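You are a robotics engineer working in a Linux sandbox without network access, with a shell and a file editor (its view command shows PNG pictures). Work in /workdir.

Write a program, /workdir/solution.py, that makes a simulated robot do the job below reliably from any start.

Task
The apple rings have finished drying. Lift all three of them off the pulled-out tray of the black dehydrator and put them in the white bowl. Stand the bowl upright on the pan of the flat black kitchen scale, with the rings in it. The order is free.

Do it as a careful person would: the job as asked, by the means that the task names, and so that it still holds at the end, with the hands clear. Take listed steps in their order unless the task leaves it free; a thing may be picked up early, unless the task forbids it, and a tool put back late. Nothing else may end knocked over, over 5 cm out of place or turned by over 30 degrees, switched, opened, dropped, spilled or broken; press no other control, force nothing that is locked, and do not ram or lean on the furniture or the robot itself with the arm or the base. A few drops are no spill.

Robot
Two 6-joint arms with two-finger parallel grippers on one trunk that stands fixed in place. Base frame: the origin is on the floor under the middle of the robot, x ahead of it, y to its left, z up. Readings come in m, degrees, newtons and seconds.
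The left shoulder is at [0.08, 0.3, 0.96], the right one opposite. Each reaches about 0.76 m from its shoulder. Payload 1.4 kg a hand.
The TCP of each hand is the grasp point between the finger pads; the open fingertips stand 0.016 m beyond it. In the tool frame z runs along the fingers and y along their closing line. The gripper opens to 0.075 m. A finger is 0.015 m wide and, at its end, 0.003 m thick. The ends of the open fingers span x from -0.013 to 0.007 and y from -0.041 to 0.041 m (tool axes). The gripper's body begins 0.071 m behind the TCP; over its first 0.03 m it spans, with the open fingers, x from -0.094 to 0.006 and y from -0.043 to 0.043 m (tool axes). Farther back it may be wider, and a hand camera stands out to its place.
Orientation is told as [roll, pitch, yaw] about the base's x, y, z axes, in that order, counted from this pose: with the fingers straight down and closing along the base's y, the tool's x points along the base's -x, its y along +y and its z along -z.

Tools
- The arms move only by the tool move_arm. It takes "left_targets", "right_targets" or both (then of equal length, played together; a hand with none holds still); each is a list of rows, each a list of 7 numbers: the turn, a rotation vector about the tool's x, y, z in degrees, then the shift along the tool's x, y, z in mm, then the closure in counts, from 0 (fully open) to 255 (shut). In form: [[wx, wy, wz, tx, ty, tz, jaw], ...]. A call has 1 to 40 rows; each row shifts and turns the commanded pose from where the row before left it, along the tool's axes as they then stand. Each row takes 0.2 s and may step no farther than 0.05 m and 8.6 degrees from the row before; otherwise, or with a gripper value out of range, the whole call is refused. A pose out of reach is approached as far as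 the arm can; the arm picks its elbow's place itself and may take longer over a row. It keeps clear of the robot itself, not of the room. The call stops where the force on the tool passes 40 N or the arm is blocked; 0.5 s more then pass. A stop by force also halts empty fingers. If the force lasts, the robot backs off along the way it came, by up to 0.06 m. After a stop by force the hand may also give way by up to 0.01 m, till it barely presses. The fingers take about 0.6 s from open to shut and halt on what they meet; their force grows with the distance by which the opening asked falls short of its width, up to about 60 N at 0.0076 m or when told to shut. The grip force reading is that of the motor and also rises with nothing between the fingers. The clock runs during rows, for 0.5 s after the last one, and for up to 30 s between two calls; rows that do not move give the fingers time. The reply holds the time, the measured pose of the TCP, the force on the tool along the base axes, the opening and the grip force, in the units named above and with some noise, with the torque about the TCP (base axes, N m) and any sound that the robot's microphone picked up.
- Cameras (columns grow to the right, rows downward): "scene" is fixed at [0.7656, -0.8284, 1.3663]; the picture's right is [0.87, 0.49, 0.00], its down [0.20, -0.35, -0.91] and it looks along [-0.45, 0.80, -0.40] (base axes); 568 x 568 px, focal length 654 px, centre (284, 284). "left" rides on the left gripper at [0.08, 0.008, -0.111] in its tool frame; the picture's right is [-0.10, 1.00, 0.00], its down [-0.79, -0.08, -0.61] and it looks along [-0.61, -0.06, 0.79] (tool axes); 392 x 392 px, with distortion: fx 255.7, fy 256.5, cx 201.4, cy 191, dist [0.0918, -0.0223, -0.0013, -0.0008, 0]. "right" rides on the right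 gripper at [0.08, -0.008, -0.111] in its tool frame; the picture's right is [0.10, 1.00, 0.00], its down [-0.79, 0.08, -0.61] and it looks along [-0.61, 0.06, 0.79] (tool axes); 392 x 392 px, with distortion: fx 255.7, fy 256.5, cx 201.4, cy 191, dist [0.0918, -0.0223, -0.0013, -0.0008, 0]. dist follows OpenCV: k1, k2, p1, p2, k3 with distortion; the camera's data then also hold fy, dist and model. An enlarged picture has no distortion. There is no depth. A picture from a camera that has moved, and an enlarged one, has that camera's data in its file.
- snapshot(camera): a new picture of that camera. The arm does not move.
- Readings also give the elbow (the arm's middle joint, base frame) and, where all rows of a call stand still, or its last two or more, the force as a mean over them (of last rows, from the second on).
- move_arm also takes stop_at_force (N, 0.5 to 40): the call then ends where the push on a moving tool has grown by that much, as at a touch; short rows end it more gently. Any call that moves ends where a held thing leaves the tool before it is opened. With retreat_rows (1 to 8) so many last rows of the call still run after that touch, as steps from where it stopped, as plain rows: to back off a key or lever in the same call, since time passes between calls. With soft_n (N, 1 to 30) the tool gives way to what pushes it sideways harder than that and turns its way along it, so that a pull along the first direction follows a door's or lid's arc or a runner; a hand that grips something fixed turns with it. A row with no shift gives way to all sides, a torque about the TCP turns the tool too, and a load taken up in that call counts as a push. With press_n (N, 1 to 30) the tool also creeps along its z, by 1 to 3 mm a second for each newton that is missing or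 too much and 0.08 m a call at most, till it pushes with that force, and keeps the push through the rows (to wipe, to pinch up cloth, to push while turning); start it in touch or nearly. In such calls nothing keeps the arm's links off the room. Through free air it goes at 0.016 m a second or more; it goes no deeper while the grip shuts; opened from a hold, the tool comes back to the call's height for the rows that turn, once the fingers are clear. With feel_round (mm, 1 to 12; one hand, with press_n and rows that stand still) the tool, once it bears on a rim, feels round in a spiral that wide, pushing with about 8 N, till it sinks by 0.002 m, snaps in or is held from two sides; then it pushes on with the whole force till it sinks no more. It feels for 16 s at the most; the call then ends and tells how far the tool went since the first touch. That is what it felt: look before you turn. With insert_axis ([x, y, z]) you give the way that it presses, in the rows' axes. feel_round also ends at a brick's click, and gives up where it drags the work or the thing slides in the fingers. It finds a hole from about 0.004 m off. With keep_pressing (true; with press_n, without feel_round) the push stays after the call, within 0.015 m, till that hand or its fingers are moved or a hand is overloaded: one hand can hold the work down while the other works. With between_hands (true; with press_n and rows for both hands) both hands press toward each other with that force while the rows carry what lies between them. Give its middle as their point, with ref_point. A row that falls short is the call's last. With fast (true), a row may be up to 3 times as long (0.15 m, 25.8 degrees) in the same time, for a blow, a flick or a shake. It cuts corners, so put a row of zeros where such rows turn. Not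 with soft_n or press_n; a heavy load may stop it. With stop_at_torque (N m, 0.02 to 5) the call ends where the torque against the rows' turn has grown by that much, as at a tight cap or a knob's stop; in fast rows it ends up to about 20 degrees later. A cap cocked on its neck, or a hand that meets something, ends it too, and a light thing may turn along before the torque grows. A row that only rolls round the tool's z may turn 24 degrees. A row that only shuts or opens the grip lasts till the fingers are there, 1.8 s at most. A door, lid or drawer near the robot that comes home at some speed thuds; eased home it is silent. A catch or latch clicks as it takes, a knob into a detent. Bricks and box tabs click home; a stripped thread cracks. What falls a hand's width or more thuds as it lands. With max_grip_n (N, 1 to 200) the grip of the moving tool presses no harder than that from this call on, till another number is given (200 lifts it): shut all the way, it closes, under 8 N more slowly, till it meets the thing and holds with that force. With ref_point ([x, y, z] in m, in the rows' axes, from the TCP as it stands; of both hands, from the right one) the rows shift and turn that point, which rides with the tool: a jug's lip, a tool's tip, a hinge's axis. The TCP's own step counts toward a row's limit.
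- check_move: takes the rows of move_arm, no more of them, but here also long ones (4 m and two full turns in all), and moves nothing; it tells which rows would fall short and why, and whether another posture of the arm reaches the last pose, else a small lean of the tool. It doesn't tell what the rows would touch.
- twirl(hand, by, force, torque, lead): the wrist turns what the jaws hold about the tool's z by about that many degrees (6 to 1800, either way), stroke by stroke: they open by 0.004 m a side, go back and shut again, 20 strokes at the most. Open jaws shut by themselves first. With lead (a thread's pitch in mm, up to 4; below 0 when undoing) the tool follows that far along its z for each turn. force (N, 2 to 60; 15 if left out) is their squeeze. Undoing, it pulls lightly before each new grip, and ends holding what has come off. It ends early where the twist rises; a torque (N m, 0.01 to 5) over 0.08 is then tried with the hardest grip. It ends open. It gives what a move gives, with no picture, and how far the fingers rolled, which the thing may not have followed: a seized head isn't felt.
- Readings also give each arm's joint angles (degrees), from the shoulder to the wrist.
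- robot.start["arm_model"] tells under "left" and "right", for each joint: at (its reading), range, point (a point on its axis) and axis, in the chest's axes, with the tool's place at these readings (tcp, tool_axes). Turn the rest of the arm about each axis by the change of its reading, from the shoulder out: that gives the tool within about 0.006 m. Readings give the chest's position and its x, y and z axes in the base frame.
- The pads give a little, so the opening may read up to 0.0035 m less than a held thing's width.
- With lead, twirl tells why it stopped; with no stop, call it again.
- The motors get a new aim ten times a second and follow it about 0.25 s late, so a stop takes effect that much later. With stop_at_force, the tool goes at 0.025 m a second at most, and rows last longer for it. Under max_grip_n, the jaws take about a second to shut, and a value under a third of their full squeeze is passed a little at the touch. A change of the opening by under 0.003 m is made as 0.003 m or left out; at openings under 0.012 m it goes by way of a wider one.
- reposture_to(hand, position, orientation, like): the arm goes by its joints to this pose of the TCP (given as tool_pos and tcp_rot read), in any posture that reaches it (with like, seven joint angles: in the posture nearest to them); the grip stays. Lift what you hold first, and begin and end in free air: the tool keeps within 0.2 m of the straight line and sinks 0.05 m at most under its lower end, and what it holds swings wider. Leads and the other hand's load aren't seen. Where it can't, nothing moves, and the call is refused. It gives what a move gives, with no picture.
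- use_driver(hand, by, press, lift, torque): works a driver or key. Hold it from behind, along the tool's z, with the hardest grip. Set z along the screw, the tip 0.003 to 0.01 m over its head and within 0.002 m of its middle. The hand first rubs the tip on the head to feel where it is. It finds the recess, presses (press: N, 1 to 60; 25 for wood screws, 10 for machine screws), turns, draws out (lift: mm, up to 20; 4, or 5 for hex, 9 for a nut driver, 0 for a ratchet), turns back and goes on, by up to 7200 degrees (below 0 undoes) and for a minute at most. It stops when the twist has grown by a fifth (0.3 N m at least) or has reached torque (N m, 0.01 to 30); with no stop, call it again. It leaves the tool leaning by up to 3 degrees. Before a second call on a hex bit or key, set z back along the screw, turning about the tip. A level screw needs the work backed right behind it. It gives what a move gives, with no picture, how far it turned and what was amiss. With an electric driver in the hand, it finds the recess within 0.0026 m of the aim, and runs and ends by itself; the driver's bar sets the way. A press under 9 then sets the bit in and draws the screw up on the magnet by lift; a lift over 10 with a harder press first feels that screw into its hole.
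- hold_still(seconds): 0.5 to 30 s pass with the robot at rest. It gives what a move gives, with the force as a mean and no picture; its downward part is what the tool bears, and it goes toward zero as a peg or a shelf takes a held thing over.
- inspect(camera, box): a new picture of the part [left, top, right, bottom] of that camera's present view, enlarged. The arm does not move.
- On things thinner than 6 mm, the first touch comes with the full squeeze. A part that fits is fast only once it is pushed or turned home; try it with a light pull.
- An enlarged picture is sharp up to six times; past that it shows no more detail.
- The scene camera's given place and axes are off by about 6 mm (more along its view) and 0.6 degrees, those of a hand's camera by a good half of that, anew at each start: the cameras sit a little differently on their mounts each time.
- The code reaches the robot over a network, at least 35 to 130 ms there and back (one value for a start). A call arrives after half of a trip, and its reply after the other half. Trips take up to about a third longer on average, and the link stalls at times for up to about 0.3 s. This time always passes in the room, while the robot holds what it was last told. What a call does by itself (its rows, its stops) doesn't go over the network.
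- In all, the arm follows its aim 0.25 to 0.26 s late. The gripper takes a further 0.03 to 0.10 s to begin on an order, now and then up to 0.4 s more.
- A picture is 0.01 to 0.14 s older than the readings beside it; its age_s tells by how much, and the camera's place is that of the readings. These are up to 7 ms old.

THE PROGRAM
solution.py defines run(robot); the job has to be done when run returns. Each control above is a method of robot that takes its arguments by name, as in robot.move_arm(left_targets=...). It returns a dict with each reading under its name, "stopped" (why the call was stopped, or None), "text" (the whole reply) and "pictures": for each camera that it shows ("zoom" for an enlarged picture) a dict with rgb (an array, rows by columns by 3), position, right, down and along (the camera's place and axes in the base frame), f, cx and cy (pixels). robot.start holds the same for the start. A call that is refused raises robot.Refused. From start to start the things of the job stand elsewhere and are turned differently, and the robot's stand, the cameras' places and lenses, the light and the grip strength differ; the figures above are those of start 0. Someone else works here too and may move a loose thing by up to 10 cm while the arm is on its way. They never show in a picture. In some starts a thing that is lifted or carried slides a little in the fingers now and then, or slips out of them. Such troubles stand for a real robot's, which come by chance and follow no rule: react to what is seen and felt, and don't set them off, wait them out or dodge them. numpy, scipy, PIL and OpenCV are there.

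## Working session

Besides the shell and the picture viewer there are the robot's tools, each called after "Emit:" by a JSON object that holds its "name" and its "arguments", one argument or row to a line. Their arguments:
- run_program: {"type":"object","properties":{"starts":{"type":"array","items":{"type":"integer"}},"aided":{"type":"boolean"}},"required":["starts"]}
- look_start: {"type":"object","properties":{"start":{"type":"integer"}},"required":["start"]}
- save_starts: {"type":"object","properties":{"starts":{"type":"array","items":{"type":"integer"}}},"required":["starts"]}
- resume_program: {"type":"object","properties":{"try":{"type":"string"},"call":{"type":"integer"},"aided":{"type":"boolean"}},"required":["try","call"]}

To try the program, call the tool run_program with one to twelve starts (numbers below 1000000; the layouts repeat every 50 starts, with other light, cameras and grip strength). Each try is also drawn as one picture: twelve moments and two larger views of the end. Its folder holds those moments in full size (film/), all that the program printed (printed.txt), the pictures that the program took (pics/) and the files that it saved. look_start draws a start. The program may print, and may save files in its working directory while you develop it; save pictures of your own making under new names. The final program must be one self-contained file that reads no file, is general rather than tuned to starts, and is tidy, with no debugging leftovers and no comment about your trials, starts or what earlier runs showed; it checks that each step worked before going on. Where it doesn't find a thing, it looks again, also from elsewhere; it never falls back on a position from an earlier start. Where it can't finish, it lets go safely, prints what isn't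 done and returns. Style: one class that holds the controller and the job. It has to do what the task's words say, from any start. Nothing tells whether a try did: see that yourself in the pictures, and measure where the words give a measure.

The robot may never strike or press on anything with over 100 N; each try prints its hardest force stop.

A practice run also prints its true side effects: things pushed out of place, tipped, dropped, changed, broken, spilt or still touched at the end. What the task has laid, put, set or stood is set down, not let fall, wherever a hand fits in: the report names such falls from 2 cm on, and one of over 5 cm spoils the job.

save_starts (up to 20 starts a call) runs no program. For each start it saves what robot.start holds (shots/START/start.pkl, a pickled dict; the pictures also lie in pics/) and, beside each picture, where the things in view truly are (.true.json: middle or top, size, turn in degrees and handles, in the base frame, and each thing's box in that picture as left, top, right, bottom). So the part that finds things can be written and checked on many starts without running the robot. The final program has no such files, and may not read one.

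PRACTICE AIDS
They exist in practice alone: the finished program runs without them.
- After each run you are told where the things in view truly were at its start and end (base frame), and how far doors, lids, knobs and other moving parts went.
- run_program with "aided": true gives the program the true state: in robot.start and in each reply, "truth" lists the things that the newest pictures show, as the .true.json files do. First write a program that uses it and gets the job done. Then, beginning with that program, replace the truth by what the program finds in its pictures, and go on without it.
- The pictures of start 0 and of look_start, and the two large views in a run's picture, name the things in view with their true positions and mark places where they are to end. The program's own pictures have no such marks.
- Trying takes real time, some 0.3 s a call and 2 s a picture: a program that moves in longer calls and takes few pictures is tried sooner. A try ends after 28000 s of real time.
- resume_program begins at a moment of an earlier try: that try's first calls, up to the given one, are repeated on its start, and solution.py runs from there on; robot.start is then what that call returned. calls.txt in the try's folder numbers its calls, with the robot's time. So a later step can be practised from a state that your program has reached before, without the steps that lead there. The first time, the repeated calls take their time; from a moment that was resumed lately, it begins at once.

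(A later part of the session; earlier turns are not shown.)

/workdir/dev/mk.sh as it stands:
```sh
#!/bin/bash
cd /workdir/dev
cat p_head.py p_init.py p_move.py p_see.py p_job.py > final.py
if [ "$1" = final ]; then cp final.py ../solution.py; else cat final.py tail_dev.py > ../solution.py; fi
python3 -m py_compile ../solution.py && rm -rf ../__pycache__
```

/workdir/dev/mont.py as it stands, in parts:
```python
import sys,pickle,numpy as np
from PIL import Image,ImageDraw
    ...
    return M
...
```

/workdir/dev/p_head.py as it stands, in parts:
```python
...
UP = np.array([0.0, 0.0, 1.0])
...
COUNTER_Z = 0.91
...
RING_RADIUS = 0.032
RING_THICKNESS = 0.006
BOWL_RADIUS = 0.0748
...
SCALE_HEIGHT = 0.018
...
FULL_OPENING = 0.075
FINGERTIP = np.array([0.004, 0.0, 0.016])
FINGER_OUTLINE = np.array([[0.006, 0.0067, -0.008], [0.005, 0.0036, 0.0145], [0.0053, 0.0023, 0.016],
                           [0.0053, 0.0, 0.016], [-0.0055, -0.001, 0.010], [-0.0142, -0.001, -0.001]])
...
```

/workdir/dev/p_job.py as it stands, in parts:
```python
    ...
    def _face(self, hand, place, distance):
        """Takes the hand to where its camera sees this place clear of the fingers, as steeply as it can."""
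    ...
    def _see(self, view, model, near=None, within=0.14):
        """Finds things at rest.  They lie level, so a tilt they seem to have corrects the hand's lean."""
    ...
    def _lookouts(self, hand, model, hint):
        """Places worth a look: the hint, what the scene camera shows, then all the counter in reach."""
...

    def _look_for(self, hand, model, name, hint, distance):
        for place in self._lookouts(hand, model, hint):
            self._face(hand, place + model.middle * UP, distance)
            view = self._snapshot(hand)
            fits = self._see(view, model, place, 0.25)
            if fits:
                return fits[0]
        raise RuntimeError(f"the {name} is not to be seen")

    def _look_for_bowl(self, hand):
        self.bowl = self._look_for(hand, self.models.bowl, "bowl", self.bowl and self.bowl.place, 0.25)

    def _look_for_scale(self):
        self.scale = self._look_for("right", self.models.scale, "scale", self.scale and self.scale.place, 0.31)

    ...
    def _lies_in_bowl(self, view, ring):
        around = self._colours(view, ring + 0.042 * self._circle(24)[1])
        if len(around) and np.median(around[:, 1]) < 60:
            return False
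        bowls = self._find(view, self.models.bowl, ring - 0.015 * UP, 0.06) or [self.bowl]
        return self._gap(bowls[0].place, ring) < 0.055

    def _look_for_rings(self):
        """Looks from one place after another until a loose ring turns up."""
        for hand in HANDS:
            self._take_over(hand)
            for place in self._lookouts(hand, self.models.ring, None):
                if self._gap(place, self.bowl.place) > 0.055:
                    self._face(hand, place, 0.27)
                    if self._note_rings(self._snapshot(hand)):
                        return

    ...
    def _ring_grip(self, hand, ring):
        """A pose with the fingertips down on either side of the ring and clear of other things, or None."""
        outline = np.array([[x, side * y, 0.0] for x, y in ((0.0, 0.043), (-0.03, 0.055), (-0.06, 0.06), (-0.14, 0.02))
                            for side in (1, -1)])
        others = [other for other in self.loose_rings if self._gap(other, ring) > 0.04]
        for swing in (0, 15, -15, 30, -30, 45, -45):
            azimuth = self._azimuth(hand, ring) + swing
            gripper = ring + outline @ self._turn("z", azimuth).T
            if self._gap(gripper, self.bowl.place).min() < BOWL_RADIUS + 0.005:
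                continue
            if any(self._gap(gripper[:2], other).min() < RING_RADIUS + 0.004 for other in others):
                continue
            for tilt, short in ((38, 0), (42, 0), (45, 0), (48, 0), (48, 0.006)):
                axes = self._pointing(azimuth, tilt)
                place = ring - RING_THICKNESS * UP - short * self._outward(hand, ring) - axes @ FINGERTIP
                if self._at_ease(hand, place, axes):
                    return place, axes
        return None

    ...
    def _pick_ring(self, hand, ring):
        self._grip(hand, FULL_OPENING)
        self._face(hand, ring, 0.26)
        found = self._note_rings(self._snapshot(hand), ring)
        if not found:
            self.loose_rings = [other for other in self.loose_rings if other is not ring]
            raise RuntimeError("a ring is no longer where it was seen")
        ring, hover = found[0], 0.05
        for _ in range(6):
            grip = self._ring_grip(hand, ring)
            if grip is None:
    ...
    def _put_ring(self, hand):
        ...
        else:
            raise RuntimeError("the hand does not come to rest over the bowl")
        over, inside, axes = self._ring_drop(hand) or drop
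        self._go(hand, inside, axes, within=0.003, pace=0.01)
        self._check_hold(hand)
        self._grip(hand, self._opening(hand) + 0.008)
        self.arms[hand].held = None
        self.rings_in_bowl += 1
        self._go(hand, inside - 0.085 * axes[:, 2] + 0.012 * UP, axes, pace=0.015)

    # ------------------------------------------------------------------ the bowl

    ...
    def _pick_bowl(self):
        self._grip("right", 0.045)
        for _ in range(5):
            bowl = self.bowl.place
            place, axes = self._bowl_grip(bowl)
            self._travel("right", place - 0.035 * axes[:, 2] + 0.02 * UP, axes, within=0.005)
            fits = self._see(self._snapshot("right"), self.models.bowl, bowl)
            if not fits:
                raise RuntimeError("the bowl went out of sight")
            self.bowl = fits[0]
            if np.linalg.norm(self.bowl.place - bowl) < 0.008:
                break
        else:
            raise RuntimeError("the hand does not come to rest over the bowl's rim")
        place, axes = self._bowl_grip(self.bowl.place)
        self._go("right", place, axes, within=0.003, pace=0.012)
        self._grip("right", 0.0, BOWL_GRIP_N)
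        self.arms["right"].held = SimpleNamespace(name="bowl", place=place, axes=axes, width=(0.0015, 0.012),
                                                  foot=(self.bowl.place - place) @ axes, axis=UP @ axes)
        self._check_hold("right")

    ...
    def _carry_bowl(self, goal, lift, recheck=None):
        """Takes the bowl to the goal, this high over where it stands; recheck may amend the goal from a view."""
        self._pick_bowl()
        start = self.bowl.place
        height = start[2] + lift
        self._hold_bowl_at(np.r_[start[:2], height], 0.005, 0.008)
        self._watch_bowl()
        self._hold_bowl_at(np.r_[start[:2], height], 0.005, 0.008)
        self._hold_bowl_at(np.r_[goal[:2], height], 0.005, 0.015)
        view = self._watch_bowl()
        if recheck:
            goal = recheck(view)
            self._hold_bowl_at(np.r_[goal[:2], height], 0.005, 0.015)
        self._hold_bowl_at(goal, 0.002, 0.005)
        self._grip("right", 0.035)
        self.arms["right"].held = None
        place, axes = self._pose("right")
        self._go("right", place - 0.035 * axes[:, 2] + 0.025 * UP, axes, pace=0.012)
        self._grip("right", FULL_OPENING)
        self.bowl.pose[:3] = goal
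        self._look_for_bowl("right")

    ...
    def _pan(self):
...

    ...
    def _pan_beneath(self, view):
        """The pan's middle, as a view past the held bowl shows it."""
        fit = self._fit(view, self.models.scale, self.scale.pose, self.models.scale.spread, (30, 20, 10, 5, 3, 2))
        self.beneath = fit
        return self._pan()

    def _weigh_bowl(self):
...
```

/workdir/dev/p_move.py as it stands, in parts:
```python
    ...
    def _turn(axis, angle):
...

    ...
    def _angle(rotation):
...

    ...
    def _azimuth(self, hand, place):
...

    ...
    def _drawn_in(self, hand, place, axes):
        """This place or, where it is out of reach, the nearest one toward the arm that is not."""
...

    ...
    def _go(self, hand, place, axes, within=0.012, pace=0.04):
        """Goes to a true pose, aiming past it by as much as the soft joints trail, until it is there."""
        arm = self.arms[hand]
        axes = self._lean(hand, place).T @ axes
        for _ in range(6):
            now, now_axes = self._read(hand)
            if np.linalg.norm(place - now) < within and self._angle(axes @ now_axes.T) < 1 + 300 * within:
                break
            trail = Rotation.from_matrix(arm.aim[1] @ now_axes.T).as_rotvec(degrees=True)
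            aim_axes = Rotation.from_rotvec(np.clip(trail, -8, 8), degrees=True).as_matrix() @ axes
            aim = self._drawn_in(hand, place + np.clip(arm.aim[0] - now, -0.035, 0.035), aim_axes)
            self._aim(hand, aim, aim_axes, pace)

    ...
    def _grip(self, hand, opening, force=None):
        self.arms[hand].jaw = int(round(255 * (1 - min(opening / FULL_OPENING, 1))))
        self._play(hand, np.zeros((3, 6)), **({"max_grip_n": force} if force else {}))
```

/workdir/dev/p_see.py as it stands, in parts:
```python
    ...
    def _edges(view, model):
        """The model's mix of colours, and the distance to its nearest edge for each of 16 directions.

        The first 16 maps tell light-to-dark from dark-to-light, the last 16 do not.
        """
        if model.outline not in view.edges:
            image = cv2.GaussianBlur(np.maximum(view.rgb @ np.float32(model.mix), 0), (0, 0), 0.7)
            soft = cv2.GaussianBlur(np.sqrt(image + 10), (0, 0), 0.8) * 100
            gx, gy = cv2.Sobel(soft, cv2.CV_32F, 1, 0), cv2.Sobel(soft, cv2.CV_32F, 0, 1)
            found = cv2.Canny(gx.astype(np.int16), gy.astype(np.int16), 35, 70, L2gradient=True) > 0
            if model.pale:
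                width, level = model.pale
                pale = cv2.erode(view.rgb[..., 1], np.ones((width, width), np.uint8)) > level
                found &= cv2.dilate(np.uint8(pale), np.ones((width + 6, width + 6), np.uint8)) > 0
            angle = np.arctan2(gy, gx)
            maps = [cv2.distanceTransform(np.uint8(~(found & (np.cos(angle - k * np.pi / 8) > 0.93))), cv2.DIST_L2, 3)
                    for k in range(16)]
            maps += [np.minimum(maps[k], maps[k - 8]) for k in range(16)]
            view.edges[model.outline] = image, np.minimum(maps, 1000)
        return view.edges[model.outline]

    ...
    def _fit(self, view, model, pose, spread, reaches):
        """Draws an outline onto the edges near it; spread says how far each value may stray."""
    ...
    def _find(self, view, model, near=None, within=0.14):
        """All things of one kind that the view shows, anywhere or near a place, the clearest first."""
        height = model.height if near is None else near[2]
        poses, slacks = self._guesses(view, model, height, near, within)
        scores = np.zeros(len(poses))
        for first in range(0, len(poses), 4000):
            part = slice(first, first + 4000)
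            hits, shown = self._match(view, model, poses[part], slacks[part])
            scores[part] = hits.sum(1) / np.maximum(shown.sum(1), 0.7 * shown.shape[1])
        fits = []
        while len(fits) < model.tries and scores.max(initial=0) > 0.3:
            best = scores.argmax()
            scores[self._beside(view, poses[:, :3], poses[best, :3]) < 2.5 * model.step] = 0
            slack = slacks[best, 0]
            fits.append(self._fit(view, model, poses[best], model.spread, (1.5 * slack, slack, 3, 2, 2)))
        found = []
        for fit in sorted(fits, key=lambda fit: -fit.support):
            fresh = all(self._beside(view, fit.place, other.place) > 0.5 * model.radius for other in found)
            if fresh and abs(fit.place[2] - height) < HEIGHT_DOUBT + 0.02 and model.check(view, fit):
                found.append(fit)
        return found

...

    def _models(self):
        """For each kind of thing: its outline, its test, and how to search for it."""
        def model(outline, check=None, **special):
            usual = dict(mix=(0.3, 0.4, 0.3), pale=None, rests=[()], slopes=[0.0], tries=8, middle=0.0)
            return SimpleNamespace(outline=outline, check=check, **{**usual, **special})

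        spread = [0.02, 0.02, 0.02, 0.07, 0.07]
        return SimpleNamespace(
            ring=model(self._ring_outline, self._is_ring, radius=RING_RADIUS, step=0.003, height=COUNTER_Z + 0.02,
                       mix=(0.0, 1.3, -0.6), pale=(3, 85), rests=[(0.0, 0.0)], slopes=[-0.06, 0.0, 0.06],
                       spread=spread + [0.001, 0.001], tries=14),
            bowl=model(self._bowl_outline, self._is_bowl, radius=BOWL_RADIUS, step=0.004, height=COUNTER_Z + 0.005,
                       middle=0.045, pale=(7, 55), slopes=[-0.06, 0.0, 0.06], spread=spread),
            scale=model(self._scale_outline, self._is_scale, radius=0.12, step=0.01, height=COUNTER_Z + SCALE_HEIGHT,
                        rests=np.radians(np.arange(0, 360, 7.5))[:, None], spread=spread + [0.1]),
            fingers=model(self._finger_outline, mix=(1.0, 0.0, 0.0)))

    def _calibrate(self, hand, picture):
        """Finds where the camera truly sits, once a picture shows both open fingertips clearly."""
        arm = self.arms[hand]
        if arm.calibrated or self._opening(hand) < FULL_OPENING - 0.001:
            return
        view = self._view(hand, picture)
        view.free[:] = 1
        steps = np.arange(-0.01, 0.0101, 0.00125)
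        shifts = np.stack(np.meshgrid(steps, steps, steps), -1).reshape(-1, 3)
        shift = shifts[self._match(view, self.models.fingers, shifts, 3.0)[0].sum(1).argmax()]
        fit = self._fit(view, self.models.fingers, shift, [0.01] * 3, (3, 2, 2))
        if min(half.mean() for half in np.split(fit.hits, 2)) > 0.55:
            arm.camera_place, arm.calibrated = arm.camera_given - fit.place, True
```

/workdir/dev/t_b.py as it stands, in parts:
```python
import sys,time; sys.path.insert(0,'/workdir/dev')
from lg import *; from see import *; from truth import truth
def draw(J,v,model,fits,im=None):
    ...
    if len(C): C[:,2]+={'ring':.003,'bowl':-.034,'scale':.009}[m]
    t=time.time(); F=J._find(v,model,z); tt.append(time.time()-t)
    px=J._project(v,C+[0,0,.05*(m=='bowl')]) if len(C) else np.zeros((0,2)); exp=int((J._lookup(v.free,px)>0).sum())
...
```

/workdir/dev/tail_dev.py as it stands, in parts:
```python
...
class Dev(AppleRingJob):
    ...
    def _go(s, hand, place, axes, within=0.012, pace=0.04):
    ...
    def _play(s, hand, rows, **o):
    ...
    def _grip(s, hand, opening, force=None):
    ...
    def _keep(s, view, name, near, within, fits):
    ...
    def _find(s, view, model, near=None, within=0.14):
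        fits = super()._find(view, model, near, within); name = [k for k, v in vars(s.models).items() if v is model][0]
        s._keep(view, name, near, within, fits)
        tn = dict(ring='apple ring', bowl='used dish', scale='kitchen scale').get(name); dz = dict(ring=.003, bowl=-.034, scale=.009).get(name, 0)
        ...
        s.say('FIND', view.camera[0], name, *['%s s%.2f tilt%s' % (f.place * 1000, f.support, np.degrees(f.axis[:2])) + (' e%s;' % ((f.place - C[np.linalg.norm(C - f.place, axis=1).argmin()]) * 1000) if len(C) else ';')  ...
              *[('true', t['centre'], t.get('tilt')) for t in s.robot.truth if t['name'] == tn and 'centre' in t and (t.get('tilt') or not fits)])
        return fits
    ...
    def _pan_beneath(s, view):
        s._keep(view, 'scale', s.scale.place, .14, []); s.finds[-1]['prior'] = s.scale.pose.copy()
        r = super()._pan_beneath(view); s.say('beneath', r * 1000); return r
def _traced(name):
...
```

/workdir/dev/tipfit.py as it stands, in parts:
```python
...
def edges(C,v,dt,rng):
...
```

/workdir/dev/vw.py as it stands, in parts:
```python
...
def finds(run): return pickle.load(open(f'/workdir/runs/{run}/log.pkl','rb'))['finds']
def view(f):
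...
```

View /workdir/dev/a.png

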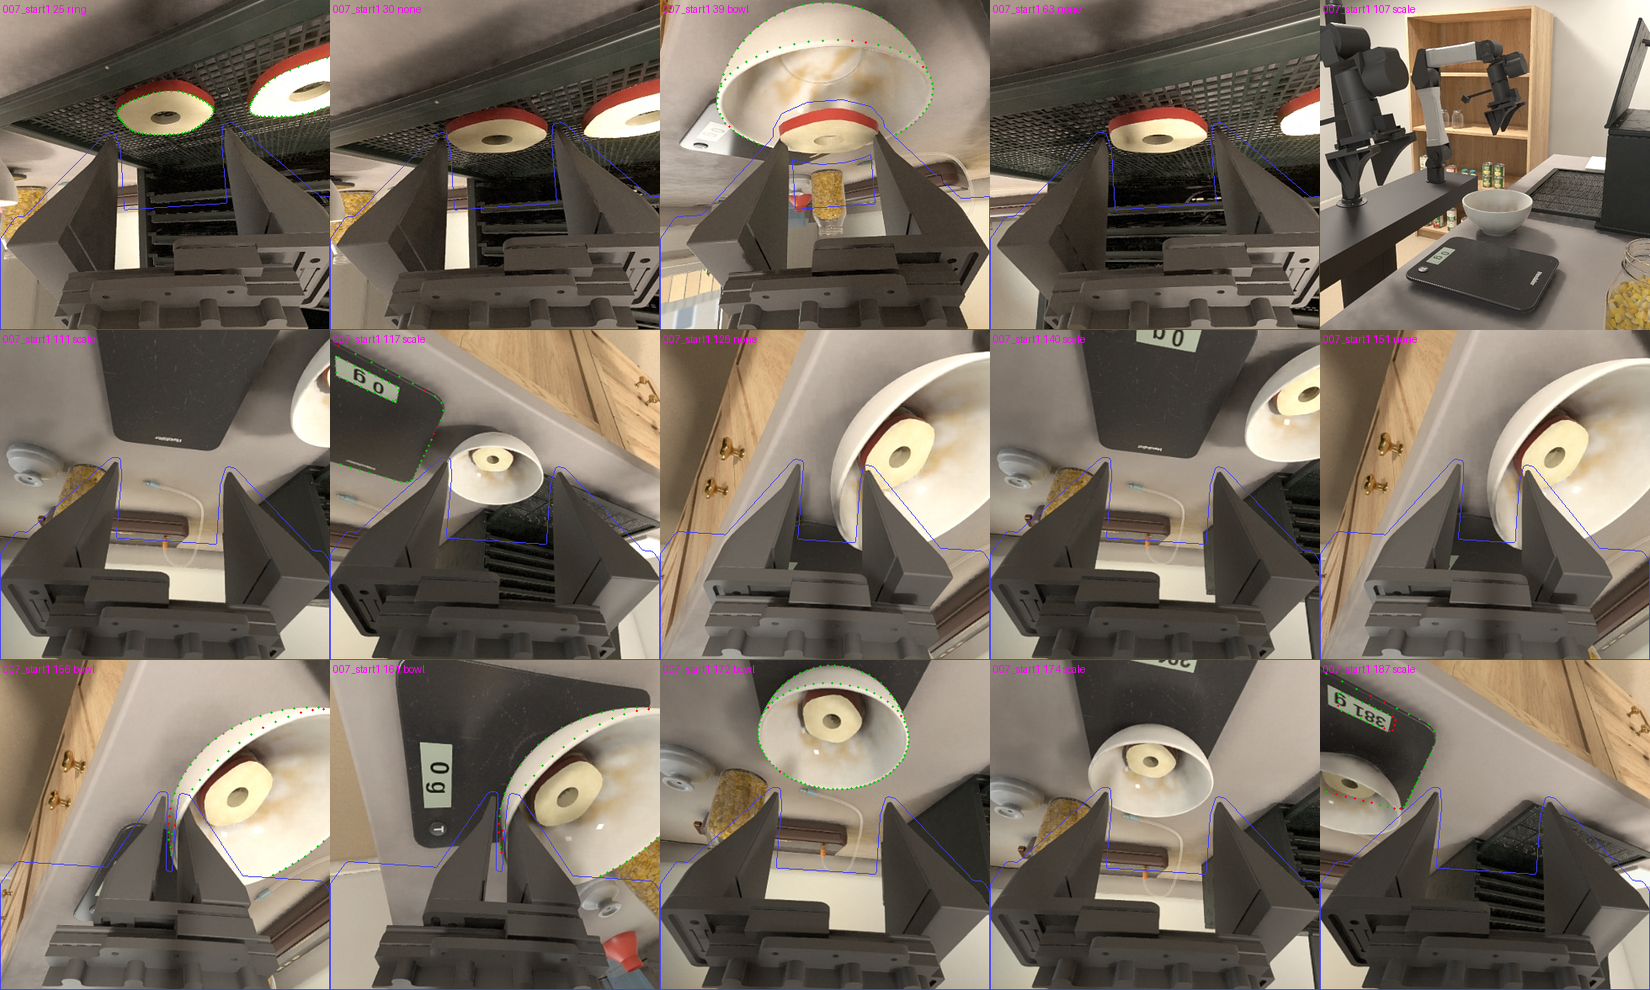

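```bash
cd /workdir/dev && cat > /tmp/t.py <<'E'
import sys; sys.path.insert(0,'/workdir/dev')
from vw import *
F=finds('007_start1')
for f in F:
    if f['n'] in (107,140,187) and f['model']=='scale':
        v=view(f); m=J.models.scale; ck=m.check; m.check=lambda *a:True
        print(f['n'],[((x.place*1000).round().tolist(),round(np.degrees(x.pose[5])),round(float(x.support),2),ck(v,x)) for x in J._find(v,m,f['near'],f['within'])]); m.check=ck
prev=None
for f in F:
    v=view(f)
    if v.camera!='left': continue
    if f['model']=='none':
        near=prev['place']; p=J._fit(v,J.models.ring,prev['pose'],J.models.ring.spread,(10,6,3,2,2))
        print(f['n'],'ring rel tip, tool y',((p.place-v.tcp)@v.tool[:,1]*1000).round(1),'world',(p.place-v.tcp-v.tool@final.FINGERTIP)*1000,p.support,'shift since hover',(p.place-near)*1000,'tilt',np.degrees(p.axis[:2]))
    elif f['model']=='ring' and f['fits']:
        pose=min((p for p,s in f['fits']),key=lambda p:np.linalg.norm(p[:2]-v.tcp[:2])); prev=dict(place=pose[:3],pose=pose)
E
python3 /tmp/t.py; cut -c1-150 /workdir/runs/007_start1/trace.txt | sed 's/  */ /g' | sed -n '45,80p' | grep -v "FIND l ring"
```

```text
107 [([531.0, -305.0, 925.0], -5, 0.56, np.False_), ([481.0, 164.0, 935.0], 194, 0.37, np.False_), ([670.0, -38.0, 952.0], 349, 0.35, np.False_), ([660.0, -361.0, 962.0], 180, 0.28, np.False_)]
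140 [([531.0, -280.0, 928.0], 179, 0.56, np.False_), ([375.0, -231.0, 955.0], 157, 0.18, np.False_), ([413.0, -285.0, 958.0], 194, 0.08, np.False_)]
187 [([545.0, -278.0, 913.0], -2, 0.66, np.True_), ([426.0, 68.0, 941.0], 352, 0.33, np.False_), ([534.0, -346.0, 955.0], 246, 0.32, np.False_), ([400.0, -194.0, 965.0], 338, 0.17, np.False_)]
30 ring rel tip, tool y -1.4 world [-0.2 -1.5  3.8] 0.8933424868826139 shift since hover [ 0.  -1.4 -0.5] tilt [ 0.4 -0.4]
63 ring rel tip, tool y -0.7 world [-0.4 -0.7  3.8] 0.9733992258707682 shift since hover [ 0.5 -1.1 -0.1] tilt [ 0.2 -0.3]
91 ring rel tip, tool y -1.7 world [-1.2 -1.7  4.4] 0.962689902565696 shift since hover [ 0.7 -0.5 -0.4] tilt [ 0.2 -0.1]
62 t65 go l [535.3 196.9 939.5] tilt38 n6 err [ 0.8 -0.2 1.8] 0.4deg trail [ -5.5 -1.5 -14.4] w74.6
64 t68 grip l 0 -> w58.7 F5.5
66 t70 go l [535.3 196.9 967.5] tilt38 n2 err [ 0.1 -1.9 -5. ] 1.1deg trail [-0. -0.9 9. ] w58.6
66 t70 _PUT_RING left
67 t71 go l [501.2 76.8 976.5] tilt40 n1 err [-1.1 2.2 2.9] 0.2deg trail [ 1. -3.1 6.1] w58.6
68 t72 go l [ 500.1 79. 1016.5] tilt40 n1 err [ 1.3 -1.5 1.8] 0.5deg trail [-0.3 -1.6 4.3] w58.6
70 t75 go l [ 456.7 -76.9 1011.5] tilt34 n2 err [ 0.1 -0.3 -1. ] 0.3deg trail [-0.6 -2.8 -3.7] w58.6
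71 t75 FIND l bowl [474.4 -92.8 910.5] s0.92 tilt[ 0.7 -0.8] e[1.4 4.2 0.5];
72 t77 go l [474.8 -93.4 952. ] tilt36 n1 err [-0.5 -0.9 0.2] 0.2deg trail [-0.1 -2. -3.8] w58.6
73 t79 grip l 67 -> w66.6 F0.1
75 t82 go l [ 438.6 -59.1 1032.8] tilt36 n2 err [ 0.2 -0. 1.9] 0.1deg trail [-3.5 -0.6 8.3] w66.6
75 t82 _PICK_RING left
76 t84 grip l 75 -> w74.6 F0.1
77 t86 go l [ 484.5 294.7 1063.5] tilt25 n1 err [-3. -2.4 9.5] 1.2deg trail [-0.2 1.4 -2.4] w74.6
79 t87 go l [ 530.7 304.8 1035. ] tilt38 n1 err [ 1.8 0.8 -7.9] 1.2deg trail [-2. 0.6 5.5] w74.6
80 t88 go l [530.7 304.8 988.9] tilt38 n1 err [-0.5 1.1 0. ] 0.3deg trail [-1.6 -0.5 5.5] w74.6
83 t90 go l [533.9 302.4 962. ] tilt38 n2 err [-1.3 -1.8 2.4] 0.7deg trail [-0.4 -0.4 -6.5] w74.6
90 t96 go l [534.7 300. 939.4] tilt38 n6 err [1.6 1.4 1.5] 0.7deg trail [-10.7 -5.8 -16.2] w74.6
92 t98 grip l 0 -> w63.8 F4.8
95 t101 go l [534.7 300. 967.4] tilt38 n3 err [1.1 0.1 0.8] 0.2deg trail [2.5 0.5 9.5] w63.8
95 t101 _PUT_RING left
96 t103 go l [489.7 80.1 976.4] tilt40 n1 err [ 1.1 1.7 11.6] 1.5deg trail [ 1.5 -1.2 -2.1] w63.8
97 t104 go l [ 490.8 81.8 1016.4] tilt41 n1 err [ 1. -0.6 -0.2] 0.2deg trail [ 0.5 -0.6 -1.8] w63.8
98 t106 go l [ 456.9 -76.5 1011.4] tilt34 n1 err [ 2.1 -1. 3.8] 0.5deg trail [-1.6 0.4 -5.6] w63.8
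99 t106 FIND l bowl [474. -93.2 910.6] s0.90 tilt[ 0.5 -0.6] e[1. 3.8 0.6];
103 t111 go l [474.2 -93.7 956. ] tilt36 n4 err [ 0.7 -0.5 1. ] 0.2deg trail [-2. -0.7 2.1] w63.8
104 t113 grip l 72 -> w71.8 F0.0
105 t115 go l [ 438. -59.3 1036.8] tilt36 n1 err [-1.1 -1.6 -4.8] 0.4deg trail [-1.3 0.7 6.6] w71.8
105 t115 _WEIGH_BOWL
106 t117 go l [ 299.9 300. 1055. ] tilt15 n1 err [ 2.2 -0.5 7.6] 0.9deg trail [-3.5 1.2 -1. ] w71.8
107 t117 FIND s scale ('true', [0.53, -0.28, 0.919], 0)
108 t121 go r [ 432.2 -115.5 1092.7] tilt25 n1 err [-6.1 -0.7 3.8] 0.9deg trail [ 3. 3.1 -1.8] w75.0
```

```bash
cd /workdir/dev && python3 - <<'E'
def sub(f,*pairs):
    s=open(f).read()
    for a,b in zip(pairs[::2],pairs[1::2]):
        assert a in s,(f,a); s=s.replace(a,b)
    open(f,'w').write(s)
sub('p_move.py','''            aim = self._drawn_in(hand, place + np.clip(arm.aim[0] - now, -0.035, 0.035), aim_axes)
            self._aim''','''            aim = self._drawn_in(hand, place + np.clip(arm.aim[0] - now, [-0.025, -0.025, -0.009], 0.035), aim_axes)
            if np.linalg.norm(aim - arm.aim[0]) < 0.0007 and self._angle(aim_axes @ arm.aim[1].T) < 0.7:
                break
            self._aim''',
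'''        self.arms[hand].jaw = int(round(255 * (1 - min(opening / FULL_OPENING, 1))))
        self._play(hand, np.zeros((3, 6)), **({"max_grip_n": force} if force else {}))
''','''        arm, jaw = self.arms[hand], int(round(255 * (1 - min(opening / FULL_OPENING, 1))))
        if jaw != arm.jaw:
            arm.jaw = jaw
            self._play(hand, np.zeros((3, 6)), **({"max_grip_n": force} if force else {}))
''')
sub('p_head.py','FINGERTIP = np.array([0.004, 0.0, 0.016])','FINGERTIP = np.array([0.004, 0.0, 0.016])\nPINCH_DEPTH = 0.0042')
sub('p_job.py','ring - RING_THICKNESS * UP - short','ring - PINCH_DEPTH * UP - short',
'np.median(around[:, 1]) < 60','np.percentile(around[:, 1], 30) < 50',
'width=(0.0015, 0.012)','width=(0.0015, 0.022)',
'''    def _look_for(self, hand, model, name, hint, distance):
        for place in self._lookouts(hand, model, hint):
            self._face(hand, place + model.middle * UP, distance)''','''    def _look_for(self, hand, model, known):
        for place in self._lookouts(hand, model, known and known.place):
            self._face(hand, place + self._turn("z", self._azimuth(hand, place)) @ model.focus, model.distance)''',
'f"the {name} is not to be seen"','f"the {model.name} is not to be seen"',
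'self.models.bowl, "bowl", self.bowl and self.bowl.place, 0.25)','self.models.bowl, self.bowl)',
'self.models.scale, "scale", self.scale and self.scale.place, 0.31)','self.models.scale, self.scale)',
'''        fit = self._fit(view, self.models.scale, self.scale.pose, self.models.scale.spread, (30, 20, 10, 5, 3, 2))
        self.beneath = fit
        return self._pan()
''','''        fits = self._see(view, self.models.scale, self.scale.place)
        if fits:
            self.scale = fits[0]
        return self._pan()
''',
'''            goal = recheck(view)
''','''            goal = np.r_[recheck(view)[:2], goal[2]]
''',
'''        self._go(hand, inside - 0.085 * axes[:, 2] + 0.012 * UP, axes, pace=0.015)
''','''        self._go(hand, inside - 0.085 * axes[:, 2] + 0.012 * UP, axes, pace=0.015)
        self._grip(hand, FULL_OPENING)
''','''        self._grip(hand, FULL_OPENING)
        self._face(hand, ring, 0.26)''','''        self._face(hand, ring, self.models.ring.distance)''','self._face(hand, place, 0.27)','self._face(hand, place, self.models.ring.distance)')
s=open('p_see.py').read()
a=s.index('    def _models'); b=s.index('    def _calibrate')
s=s[:a]+'''    def _models(self):
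        """For each kind of thing: its outline, its test, how to search for it and from where to look at it."""
        def model(name, outline, **special):
            usual = dict(mix=(0.3, 0.4, 0.3), pale=None, rests=[()], slopes=[-0.06, 0.0, 0.06], tries=14,
                         focus=np.zeros(3), distance=0.26)
            return SimpleNamespace(name=name, outline=outline, **{**usual, **special})

        spread = [0.02, 0.02, 0.02, 0.07, 0.07]
        return SimpleNamespace(
            ring=model("ring", self._ring_outline, check=self._is_ring, radius=RING_RADIUS, step=0.003, apart=0.008,
                       height=COUNTER_Z + 0.02, mix=(0.0, 1.3, -0.6), pale=(3, 85), rests=[(0.0, 0.0)],
                       spread=spread + [0.001, 0.001]),
            bowl=model("bowl", self._bowl_outline, check=self._is_bowl, radius=BOWL_RADIUS, step=0.004, apart=0.008,
                       height=COUNTER_Z + 0.005, pale=(7, 55), spread=spread, focus=0.045 * UP),
            scale=model("scale", self._scale_outline, check=self._is_scale, radius=0.12, step=0.009, apart=0.008,
                        height=COUNTER_Z + SCALE_HEIGHT, rests=np.radians(np.arange(0, 360, 7.5))[:, None],
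                        slopes=[0.0], spread=spread + [0.1], focus=np.array([-0.055, 0.0, 0.0]), distance=0.29),
            fingers=model("fingers", self._finger_outline, mix=(1.0, 0.0, 0.0)))

'''+s[b:]
s=s.replace("< 2.5 * model.step] = 0","< model.apart] = 0")
s=s.replace("view.edges[model.outline]","view.edges[model.name]").replace("model.outline not in view.edges","model.name not in view.edges")
open('p_see.py','w').write(s)
sub('tail_dev.py',"s._keep(view, 'scale', s.scale.place, .14, []); s.finds[-1]['prior'] = s.scale.pose.copy()\n        r = super()._pan_beneath(view);","prior = s.scale.pose.copy(); r = super()._pan_beneath(view); s.finds[-1]['prior'] = prior;",
"if t['name'] == tn and 'centre' in t and (t.get('tilt') or not fits)]","if t['name'] == tn and 'centre' in t and ((t.get('tilt') or 0) > 1 or not fits)]")
s=open('t_b.py').read()
s=s.replace("from see import *","from final import *; Job=AppleRingJob").replace("J._find(v,model,z)","J._find(v,model)")
open('t_b.py','w').write(s)
E
cat > sub.py <<'E'
def sub(f,*pairs):
    f='/workdir/dev/'+f; s=open(f).read()
    for a,b in zip(pairs[::2],pairs[1::2]):
        assert a in s,(f,a); s=s.replace(a,b)
    open(f,'w').write(s)
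def between(f,a,b,new):
    f='/workdir/dev/'+f; s=open(f).read(); i=s.index(a); j=s.index(b,i) if b else len(s)
    open(f,'w').write(s[:i]+new+s[j:])
E
./mk.sh; python3 /tmp/t.py 2>&1 | head -3 | cut -c1-400; python3 t_b.py scale scene
```

```text
107 [([520.0, -257.0, 908.0], 1, 0.81, np.True_), ([688.0, -35.0, 958.0], 343, 0.35, np.False_), ([661.0, -345.0, 949.0], 174, 0.24, np.False_)]
140 [([533.0, -280.0, 929.0], -1, 0.87, np.True_)]
187 [([528.0, -281.0, 936.0], 358, 0.79, np.True_)]
S3 exp 1 
S9 exp 1 
S11 exp 1 
S13 exp 1 
S31 exp 1 
S35 exp 1 
S39 exp 1 
tp 33 [0.74 0.77 0.79 0.8  0.8  0.8  0.81 0.81 0.81 0.81 0.82 0.82 0.82 0.83
 0.83] fp [] t 2.456533008813858 3.743389368057251
```

Emit:
{"name": "run_program", "arguments": {
  "starts": [3,10,13,19],
  "aided": true
}}

```text
start 3: the program ran to its end; ended at 218 s after 165 calls; force stops 0; side effects: none; picture: runs/008_start3/film.png
truly, at the start (base frame, m): apple ring middle [0.54, 0.195, 0.931], turned -90.0 degrees; apple ring middle [0.54, 0.3, 0.931], turned -90.0 degrees; apple ring middle [0.525, 0.11, 0.931], turned -90.0 degrees; used dish middle [0.481, -0.1, 0.944], turned 7.0 degrees; kitchen scale pan top [0.548, -0.28, 0.928], turned -90.0 degrees; kitchen scale tare button middle [0.444, -0.335, 0.929], slid to -0.0 (shut 0.0, open 0.002); kitchen scale middle [0.53, -0.28, 0.919], turned -90.0 degrees; top left unit drawer middle [0.608, 0.43, 0.781], slid to 0.0 (shut 0.0, open 0.475); bottom drying tray middle [0.657, 0.2, 0.931], turned -180.0 degrees; second left unit drawer middle [0.608, 0.43, 0.637], slid to -0.0 (shut 0.0, open 0.475); right middle cupboard door middle [0.409, -0.495, 0.511], turned to 0.0 degrees (shut 0.0, open 108.0)
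truly, at the end (base frame, m): apple ring middle [0.555, -0.283, 0.939], turned -155.0 degrees; apple ring middle [0.556, -0.29, 0.951], turned -172.0 degrees; apple ring middle [0.555, -0.287, 0.945], turned -151.0 degrees; used dish middle [0.554, -0.282, 0.962], turned -29.0 degrees; kitchen scale tare button middle [0.444, -0.335, 0.929], slid to -0.0 (shut 0.0, open 0.002); kitchen scale middle [0.53, -0.28, 0.919], turned -90.0 degrees; bottom drying tray middle [0.657, 0.2, 0.931], turned -180.0 degrees
truly, parts that move: kitchen scale tare button slides from 0 (shut) to 2 (open) mm: -0 at the start, -0 to -0 on the way, -0 at the end; top left unit drawer slides from 0 (shut) to 475 (open) mm: 0 at the start, 0 to 0 on the way, 0 at the end; second left unit drawer slides from 0 (shut) to 475 (open) mm: -0 at the start, -0 to -0 on the way, -0 at the end; right middle cupboard door turns from 0 (shut) to 108 (open) degrees: 0 at the start, 0 to 0 on the way, 0 at the end; dehydrator door turns from 0 (shut) to 192 (open) degrees: 192 at the start, 192 to 192 on the way, 192 at the end; left middle cupboard door turns from 0 (shut) to 108 (open) degrees: 0 at the start, 0 to 0 on the way, 0 at the end
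Trying again, as the bowl does not sit well in the fingers.
3 True
calls 165 pics 38 t 217.5 cal [True, True]

start 10: the program ran to its end; ended at 224 s after 175 calls; force stops 0; side effects: none; picture: runs/008_start10/film.png
truly, at the start (base frame, m): apple ring middle [0.59, 0.145, 0.931], turned -90.0 degrees; apple ring middle [0.59, 0.25, 0.931], turned -90.0 degrees; apple ring middle [0.575, 0.06, 0.931], turned -90.0 degrees; used dish middle [0.545, -0.141, 0.944], turned -88.0 degrees; kitchen scale pan top [0.598, -0.33, 0.928], turned -90.0 degrees; kitchen scale tare button middle [0.494, -0.385, 0.929], slid to -0.0 (shut 0.0, open 0.002); kitchen scale middle [0.58, -0.33, 0.919], turned -90.0 degrees; top left unit drawer middle [0.658, 0.38, 0.781], slid to 0.0 (shut 0.0, open 0.475); bottom drying tray middle [0.707, 0.15, 0.931], turned -180.0 degrees; second left unit drawer middle [0.658, 0.38, 0.637], slid to -0.0 (shut 0.0, open 0.475)
truly, at the end (base frame, m): apple ring middle [0.604, -0.335, 0.945], turned -144.0 degrees; used dish top [0.602, -0.331, 0.936], turned -118.0 degrees; apple ring middle [0.606, -0.342, 0.951], turned -144.0 degrees; apple ring middle [0.603, -0.332, 0.939], turned -146.0 degrees; used dish middle [0.602, -0.331, 0.962], turned -118.0 degrees; kitchen scale tare button middle [0.494, -0.385, 0.929], slid to -0.0 (shut 0.0, open 0.002); kitchen scale middle [0.58, -0.33, 0.919], turned -90.0 degrees
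truly, parts that move: kitchen scale tare button slides from 0 (shut) to 2 (open) mm: -0 at the start, -0 to -0 on the way, -0 at the end; top left unit drawer slides from 0 (shut) to 475 (open) mm: 0 at the start, 0 to 0 on the way, 0 at the end; second left unit drawer slides from 0 (shut) to 475 (open) mm: -0 at the start, -0 to -0 on the way, -0 at the end; dehydrator door turns from 0 (shut) to 192 (open) degrees: 192 at the start, 192 to 192 on the way, 192 at the end; left middle cupboard door turns from 0 (shut) to 108 (open) degrees: 0 at the start, 0 to 0 on the way, 0 at the end
Trying again, as the ring is not between the fingers.
3 True
calls 175 pics 41 t 224.2 cal [True, True]

start 13: the program ran to its end; ended at 261 s after 195 calls; force stops 0; side effects: none; picture: runs/008_start13/film.png
truly, at the start (base frame, m): apple ring middle [0.59, 0.245, 0.931], turned -90.0 degrees; apple ring middle [0.59, 0.35, 0.931], turned -90.0 degrees; apple ring middle [0.575, 0.16, 0.931], turned -90.0 degrees; used dish middle [0.62, -0.038, 0.944], turned -177.0 degrees; kitchen scale pan top [0.598, -0.23, 0.928], turned -90.0 degrees; kitchen scale tare button middle [0.494, -0.285, 0.929], slid to -0.0 (shut 0.0, open 0.002); kitchen scale middle [0.58, -0.23, 0.919], turned -90.0 degrees; bottom drying tray middle [0.707, 0.25, 0.931], turned -180.0 degrees; top left unit drawer middle [0.658, 0.48, 0.781], slid to 0.0 (shut 0.0, open 0.475); right middle cupboard door middle [0.459, -0.445, 0.511], turned to 0.0 degrees (shut 0.0, open 108.0)
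truly, at the end (base frame, m): apple ring middle [0.606, -0.239, 0.945], turned -144.0 degrees; used dish top [0.606, -0.234, 0.936], turned 145.0 degrees; apple ring middle [0.604, -0.239, 0.951], turned -171.0 degrees; apple ring middle [0.606, -0.236, 0.939], turned -144.0 degrees; used dish middle [0.606, -0.234, 0.962], turned 145.0 degrees; kitchen scale pan top [0.598, -0.23, 0.928], turned -90.0 degrees; kitchen scale tare button middle [0.494, -0.285, 0.929], slid to -0.0 (shut 0.0, open 0.002); kitchen scale middle [0.58, -0.23, 0.919], turned -90.0 degrees; bottom drying tray middle [0.707, 0.25, 0.931], turned 180.0 degrees
truly, parts that move: kitchen scale tare button slides from 0 (shut) to 2 (open) mm: -0 at the start, -0 to -0 on the way, -0 at the end; top left unit drawer slides from 0 (shut) to 475 (open) mm: 0 at the start, 0 to 0 on the way, 0 at the end; right middle cupboard door turns from 0 (shut) to 108 (open) degrees: 0 at the start, 0 to 0 on the way, 0 at the end; dehydrator door turns from 0 (shut) to 192 (open) degrees: 192 at the start, 192 to 192 on the way, 192 at the end; left middle cupboard door turns from 0 (shut) to 108 (open) degrees: 0 at the start, 0 to 0 on the way, 0 at the end; second left unit drawer slides from 0 (shut) to 475 (open) mm: -0 at the start, -0 to -0 on the way, -0 at the end
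While drawing back: the left arm cannot take up a pose.
Trying again, as the bowl does not sit well in the fingers.
3 True
calls 195 pics 47 t 260.9 cal [True, True]

start 19: the program ran to its end; ended at 214 s after 160 calls; force stops 0; side effects: none; picture: runs/008_start19/film.png
truly, at the start (base frame, m): apple ring middle [0.59, 0.145, 0.931], turned -90.0 degrees; apple ring middle [0.59, 0.25, 0.931], turned -90.0 degrees; apple ring middle [0.575, 0.06, 0.931], turned -90.0 degrees; used dish middle [0.591, -0.143, 0.944], turned -95.0 degrees; kitchen scale pan top [0.598, -0.33, 0.928], turned -90.0 degrees; kitchen scale tare button middle [0.494, -0.385, 0.929], slid to -0.0 (shut 0.0, open 0.002); kitchen scale middle [0.58, -0.33, 0.919], turned -90.0 degrees; top left unit drawer middle [0.658, 0.38, 0.781], slid to 0.0 (shut 0.0, open 0.475); bottom drying tray middle [0.707, 0.15, 0.931], turned -180.0 degrees; second left unit drawer middle [0.658, 0.38, 0.637], slid to -0.0 (shut 0.0, open 0.475)
truly, at the end (base frame, m): apple ring middle [0.602, -0.336, 0.945], turned -141.0 degrees; apple ring middle [0.602, -0.345, 0.951], turned -161.0 degrees; used dish middle [0.601, -0.332, 0.962], turned -131.0 degrees; kitchen scale tare button middle [0.494, -0.385, 0.929], slid to -0.0 (shut 0.0, open 0.002); kitchen scale middle [0.58, -0.33, 0.919], turned -90.0 degrees
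truly, parts that move: kitchen scale tare button slides from 0 (shut) to 2 (open) mm: -0 at the start, -0 to -0 on the way, -0 at the end; top left unit drawer slides from 0 (shut) to 475 (open) mm: 0 at the start, 0 to 0 on the way, 0 at the end; second left unit drawer slides from 0 (shut) to 475 (open) mm: -0 at the start, -0 to -0 on the way, -0 at the end; dehydrator door turns from 0 (shut) to 192 (open) degrees: 192 at the start, 192 to 192 on the way, 192 at the end; left middle cupboard door turns from 0 (shut) to 108 (open) degrees: 0 at the start, 0 to 0 on the way, 0 at the end
While drawing back: the left arm cannot take up a pose.
3 True
calls 160 pics 37 t 214.4 cal [True, True]
```

```bash
cd /workdir/dev && cat > tr.sh <<'E'
#!/bin/bash
# tr.sh run from to [width]
awk -v a=$2 -v b=$3 '{ if ($1 ~ /^[0-9]+$/) n=$1+0; if (n>=a && n<=b) print }' /workdir/runs/$1/trace.txt | sed 's/  */ /g; s/\[ /[/g' | cut -c1-${4:-170}
E
chmod +x tr.sh; for r in 3 10 13 19; do echo == $r; grep -E "!!|TEXT|ROOM|beneath|grip . 0|_BOWL|_RING" /workdir/runs/008_start$r/trace.txt | sed 's/  */ /g' | cut -c1-120 | uniq | tr '\n' '|' | sed 's/_PICK_RING left/PICK/g; s/_PUT_RING left/PUT/g; s/ t[0-9]* / /g'; echo; done; ./tr.sh 008_start13 0 3; head -8 /workdir/runs/008_start13/calls.txt | cut -c1-200
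```

```text
== 3
7 _LOOK_FOR_RINGS|13 PICK|29 grip l 0 -> w56.6 F14.9|31 PUT|44 PICK|57 grip l 0 -> w59.3 F2.2|59 PUT|69 PICK|84 grip l 0 -> w64.0 F2.8|86 PUT|95 _WEIGH_BOWL|105 _CARRY_BOWL|113 grip r 0 -> w12.5 F32.2|123 !! the bowl does not sit well in the fingers|131 _WEIGH_BOWL|135 _CARRY_BOWL|146 grip r 0 -> w11.3 F31.9|155 beneath [ 552.3 -271.3 925.6]|
== 10
7 _LOOK_FOR_RINGS|11 _BRING_BOWL|13 ROOM 0.10200000000000006 [-0.046] [[0.545, -0.141, 0.944]]|19 _CARRY_BOWL|28 grip r 0 -> w10.4 F31.4|46 PICK|63 grip l 0 -> w57.2 F8.2|65 PUT|72 PICK|86 grip l 0 -> w59.0 F2.9|87 PUT|99 PICK|116 grip l 0 -> w0.0 F39.3|116 !! the ring is not between the fingers|119 PICK|131 grip l 0 -> w58.3 F5.1|133 PUT|141 _WEIGH_BOWL|146 _CARRY_BOWL|153 grip r 0 -> w11.9 F32.0|162 beneath [ 604.7 -334. 934.1]|
== 13
6 _LOOK_FOR_RINGS|10 _BRING_BOWL|12 ROOM 0.10800000000000007 [0.054] [[0.62, -0.038, 0.944]]|18 _CARRY_BOWL|29 grip r 0 -> w11.2 F32.0|48 PICK|65 grip l 0 -> w58.2 F5.8|67 PUT|74 PICK|89 grip l 0 -> w58.6 F5.9|91 PUT|101 PICK|116 grip l 0 -> w63.7 F3.5|118 PUT|129 _WEIGH_BOWL|134 _CARRY_BOWL|141 grip r 0 -> w9.6 F34.0|145 !! the bowl does not sit well in the fingers|150 _WEIGH_BOWL|157 _CARRY_BOWL|165 grip r 0 -> w12.2 F31.7|174 beneath [ 603.2 -226.4 932.4]|
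== 19
6 _LOOK_FOR_RINGS|10 _BRING_BOWL|12 ROOM 0.10400000000000006 [-0.046] [[0.591, -0.143, 0.944]]|18 _CARRY_BOWL|27 grip r 0 -> w12.1 F27.6|45 PICK|58 grip l 0 -> w58.5 F6.0|59 PUT|67 PICK|84 grip l 0 -> w58.9 F5.5|86 PUT|96 PICK|112 grip l 0 -> w63.4 F5.9|114 PUT|122 _WEIGH_BOWL|128 _CARRY_BOWL|136 grip r 0 -> w11.7 F29.9|145 beneath [ 602.2 -333.3 928.2]|
0 t0 _CLEAR_HANDS
1 t3 go r [306.9 -300.1 1035. ] tilt0 n1 err [-0.7 1.1 -0.4] 0.3deg trail [0.7 -1.1 0.4] w74.9
2 t4 go r [299.9 -300.1 1055. ] tilt15 n1 err [0. 0. -0.2] 0.6deg trail [0.7 -1.1 0.6] w74.9
3 t6 go l [299.9 299.9 1055. ] tilt15 n1 err [1.5 1. -2.7] 0.4deg trail [-1.5 -0.8 2.7] w74.9
1 2.7 s move_arm
2 3.9 s move_arm
3 5.9 s move_arm
4 5.9 s snapshot
5 9.4 s move_arm
6 9.4 s snapshot
7 12.7 s move_arm
8 12.8 s snapshot
```

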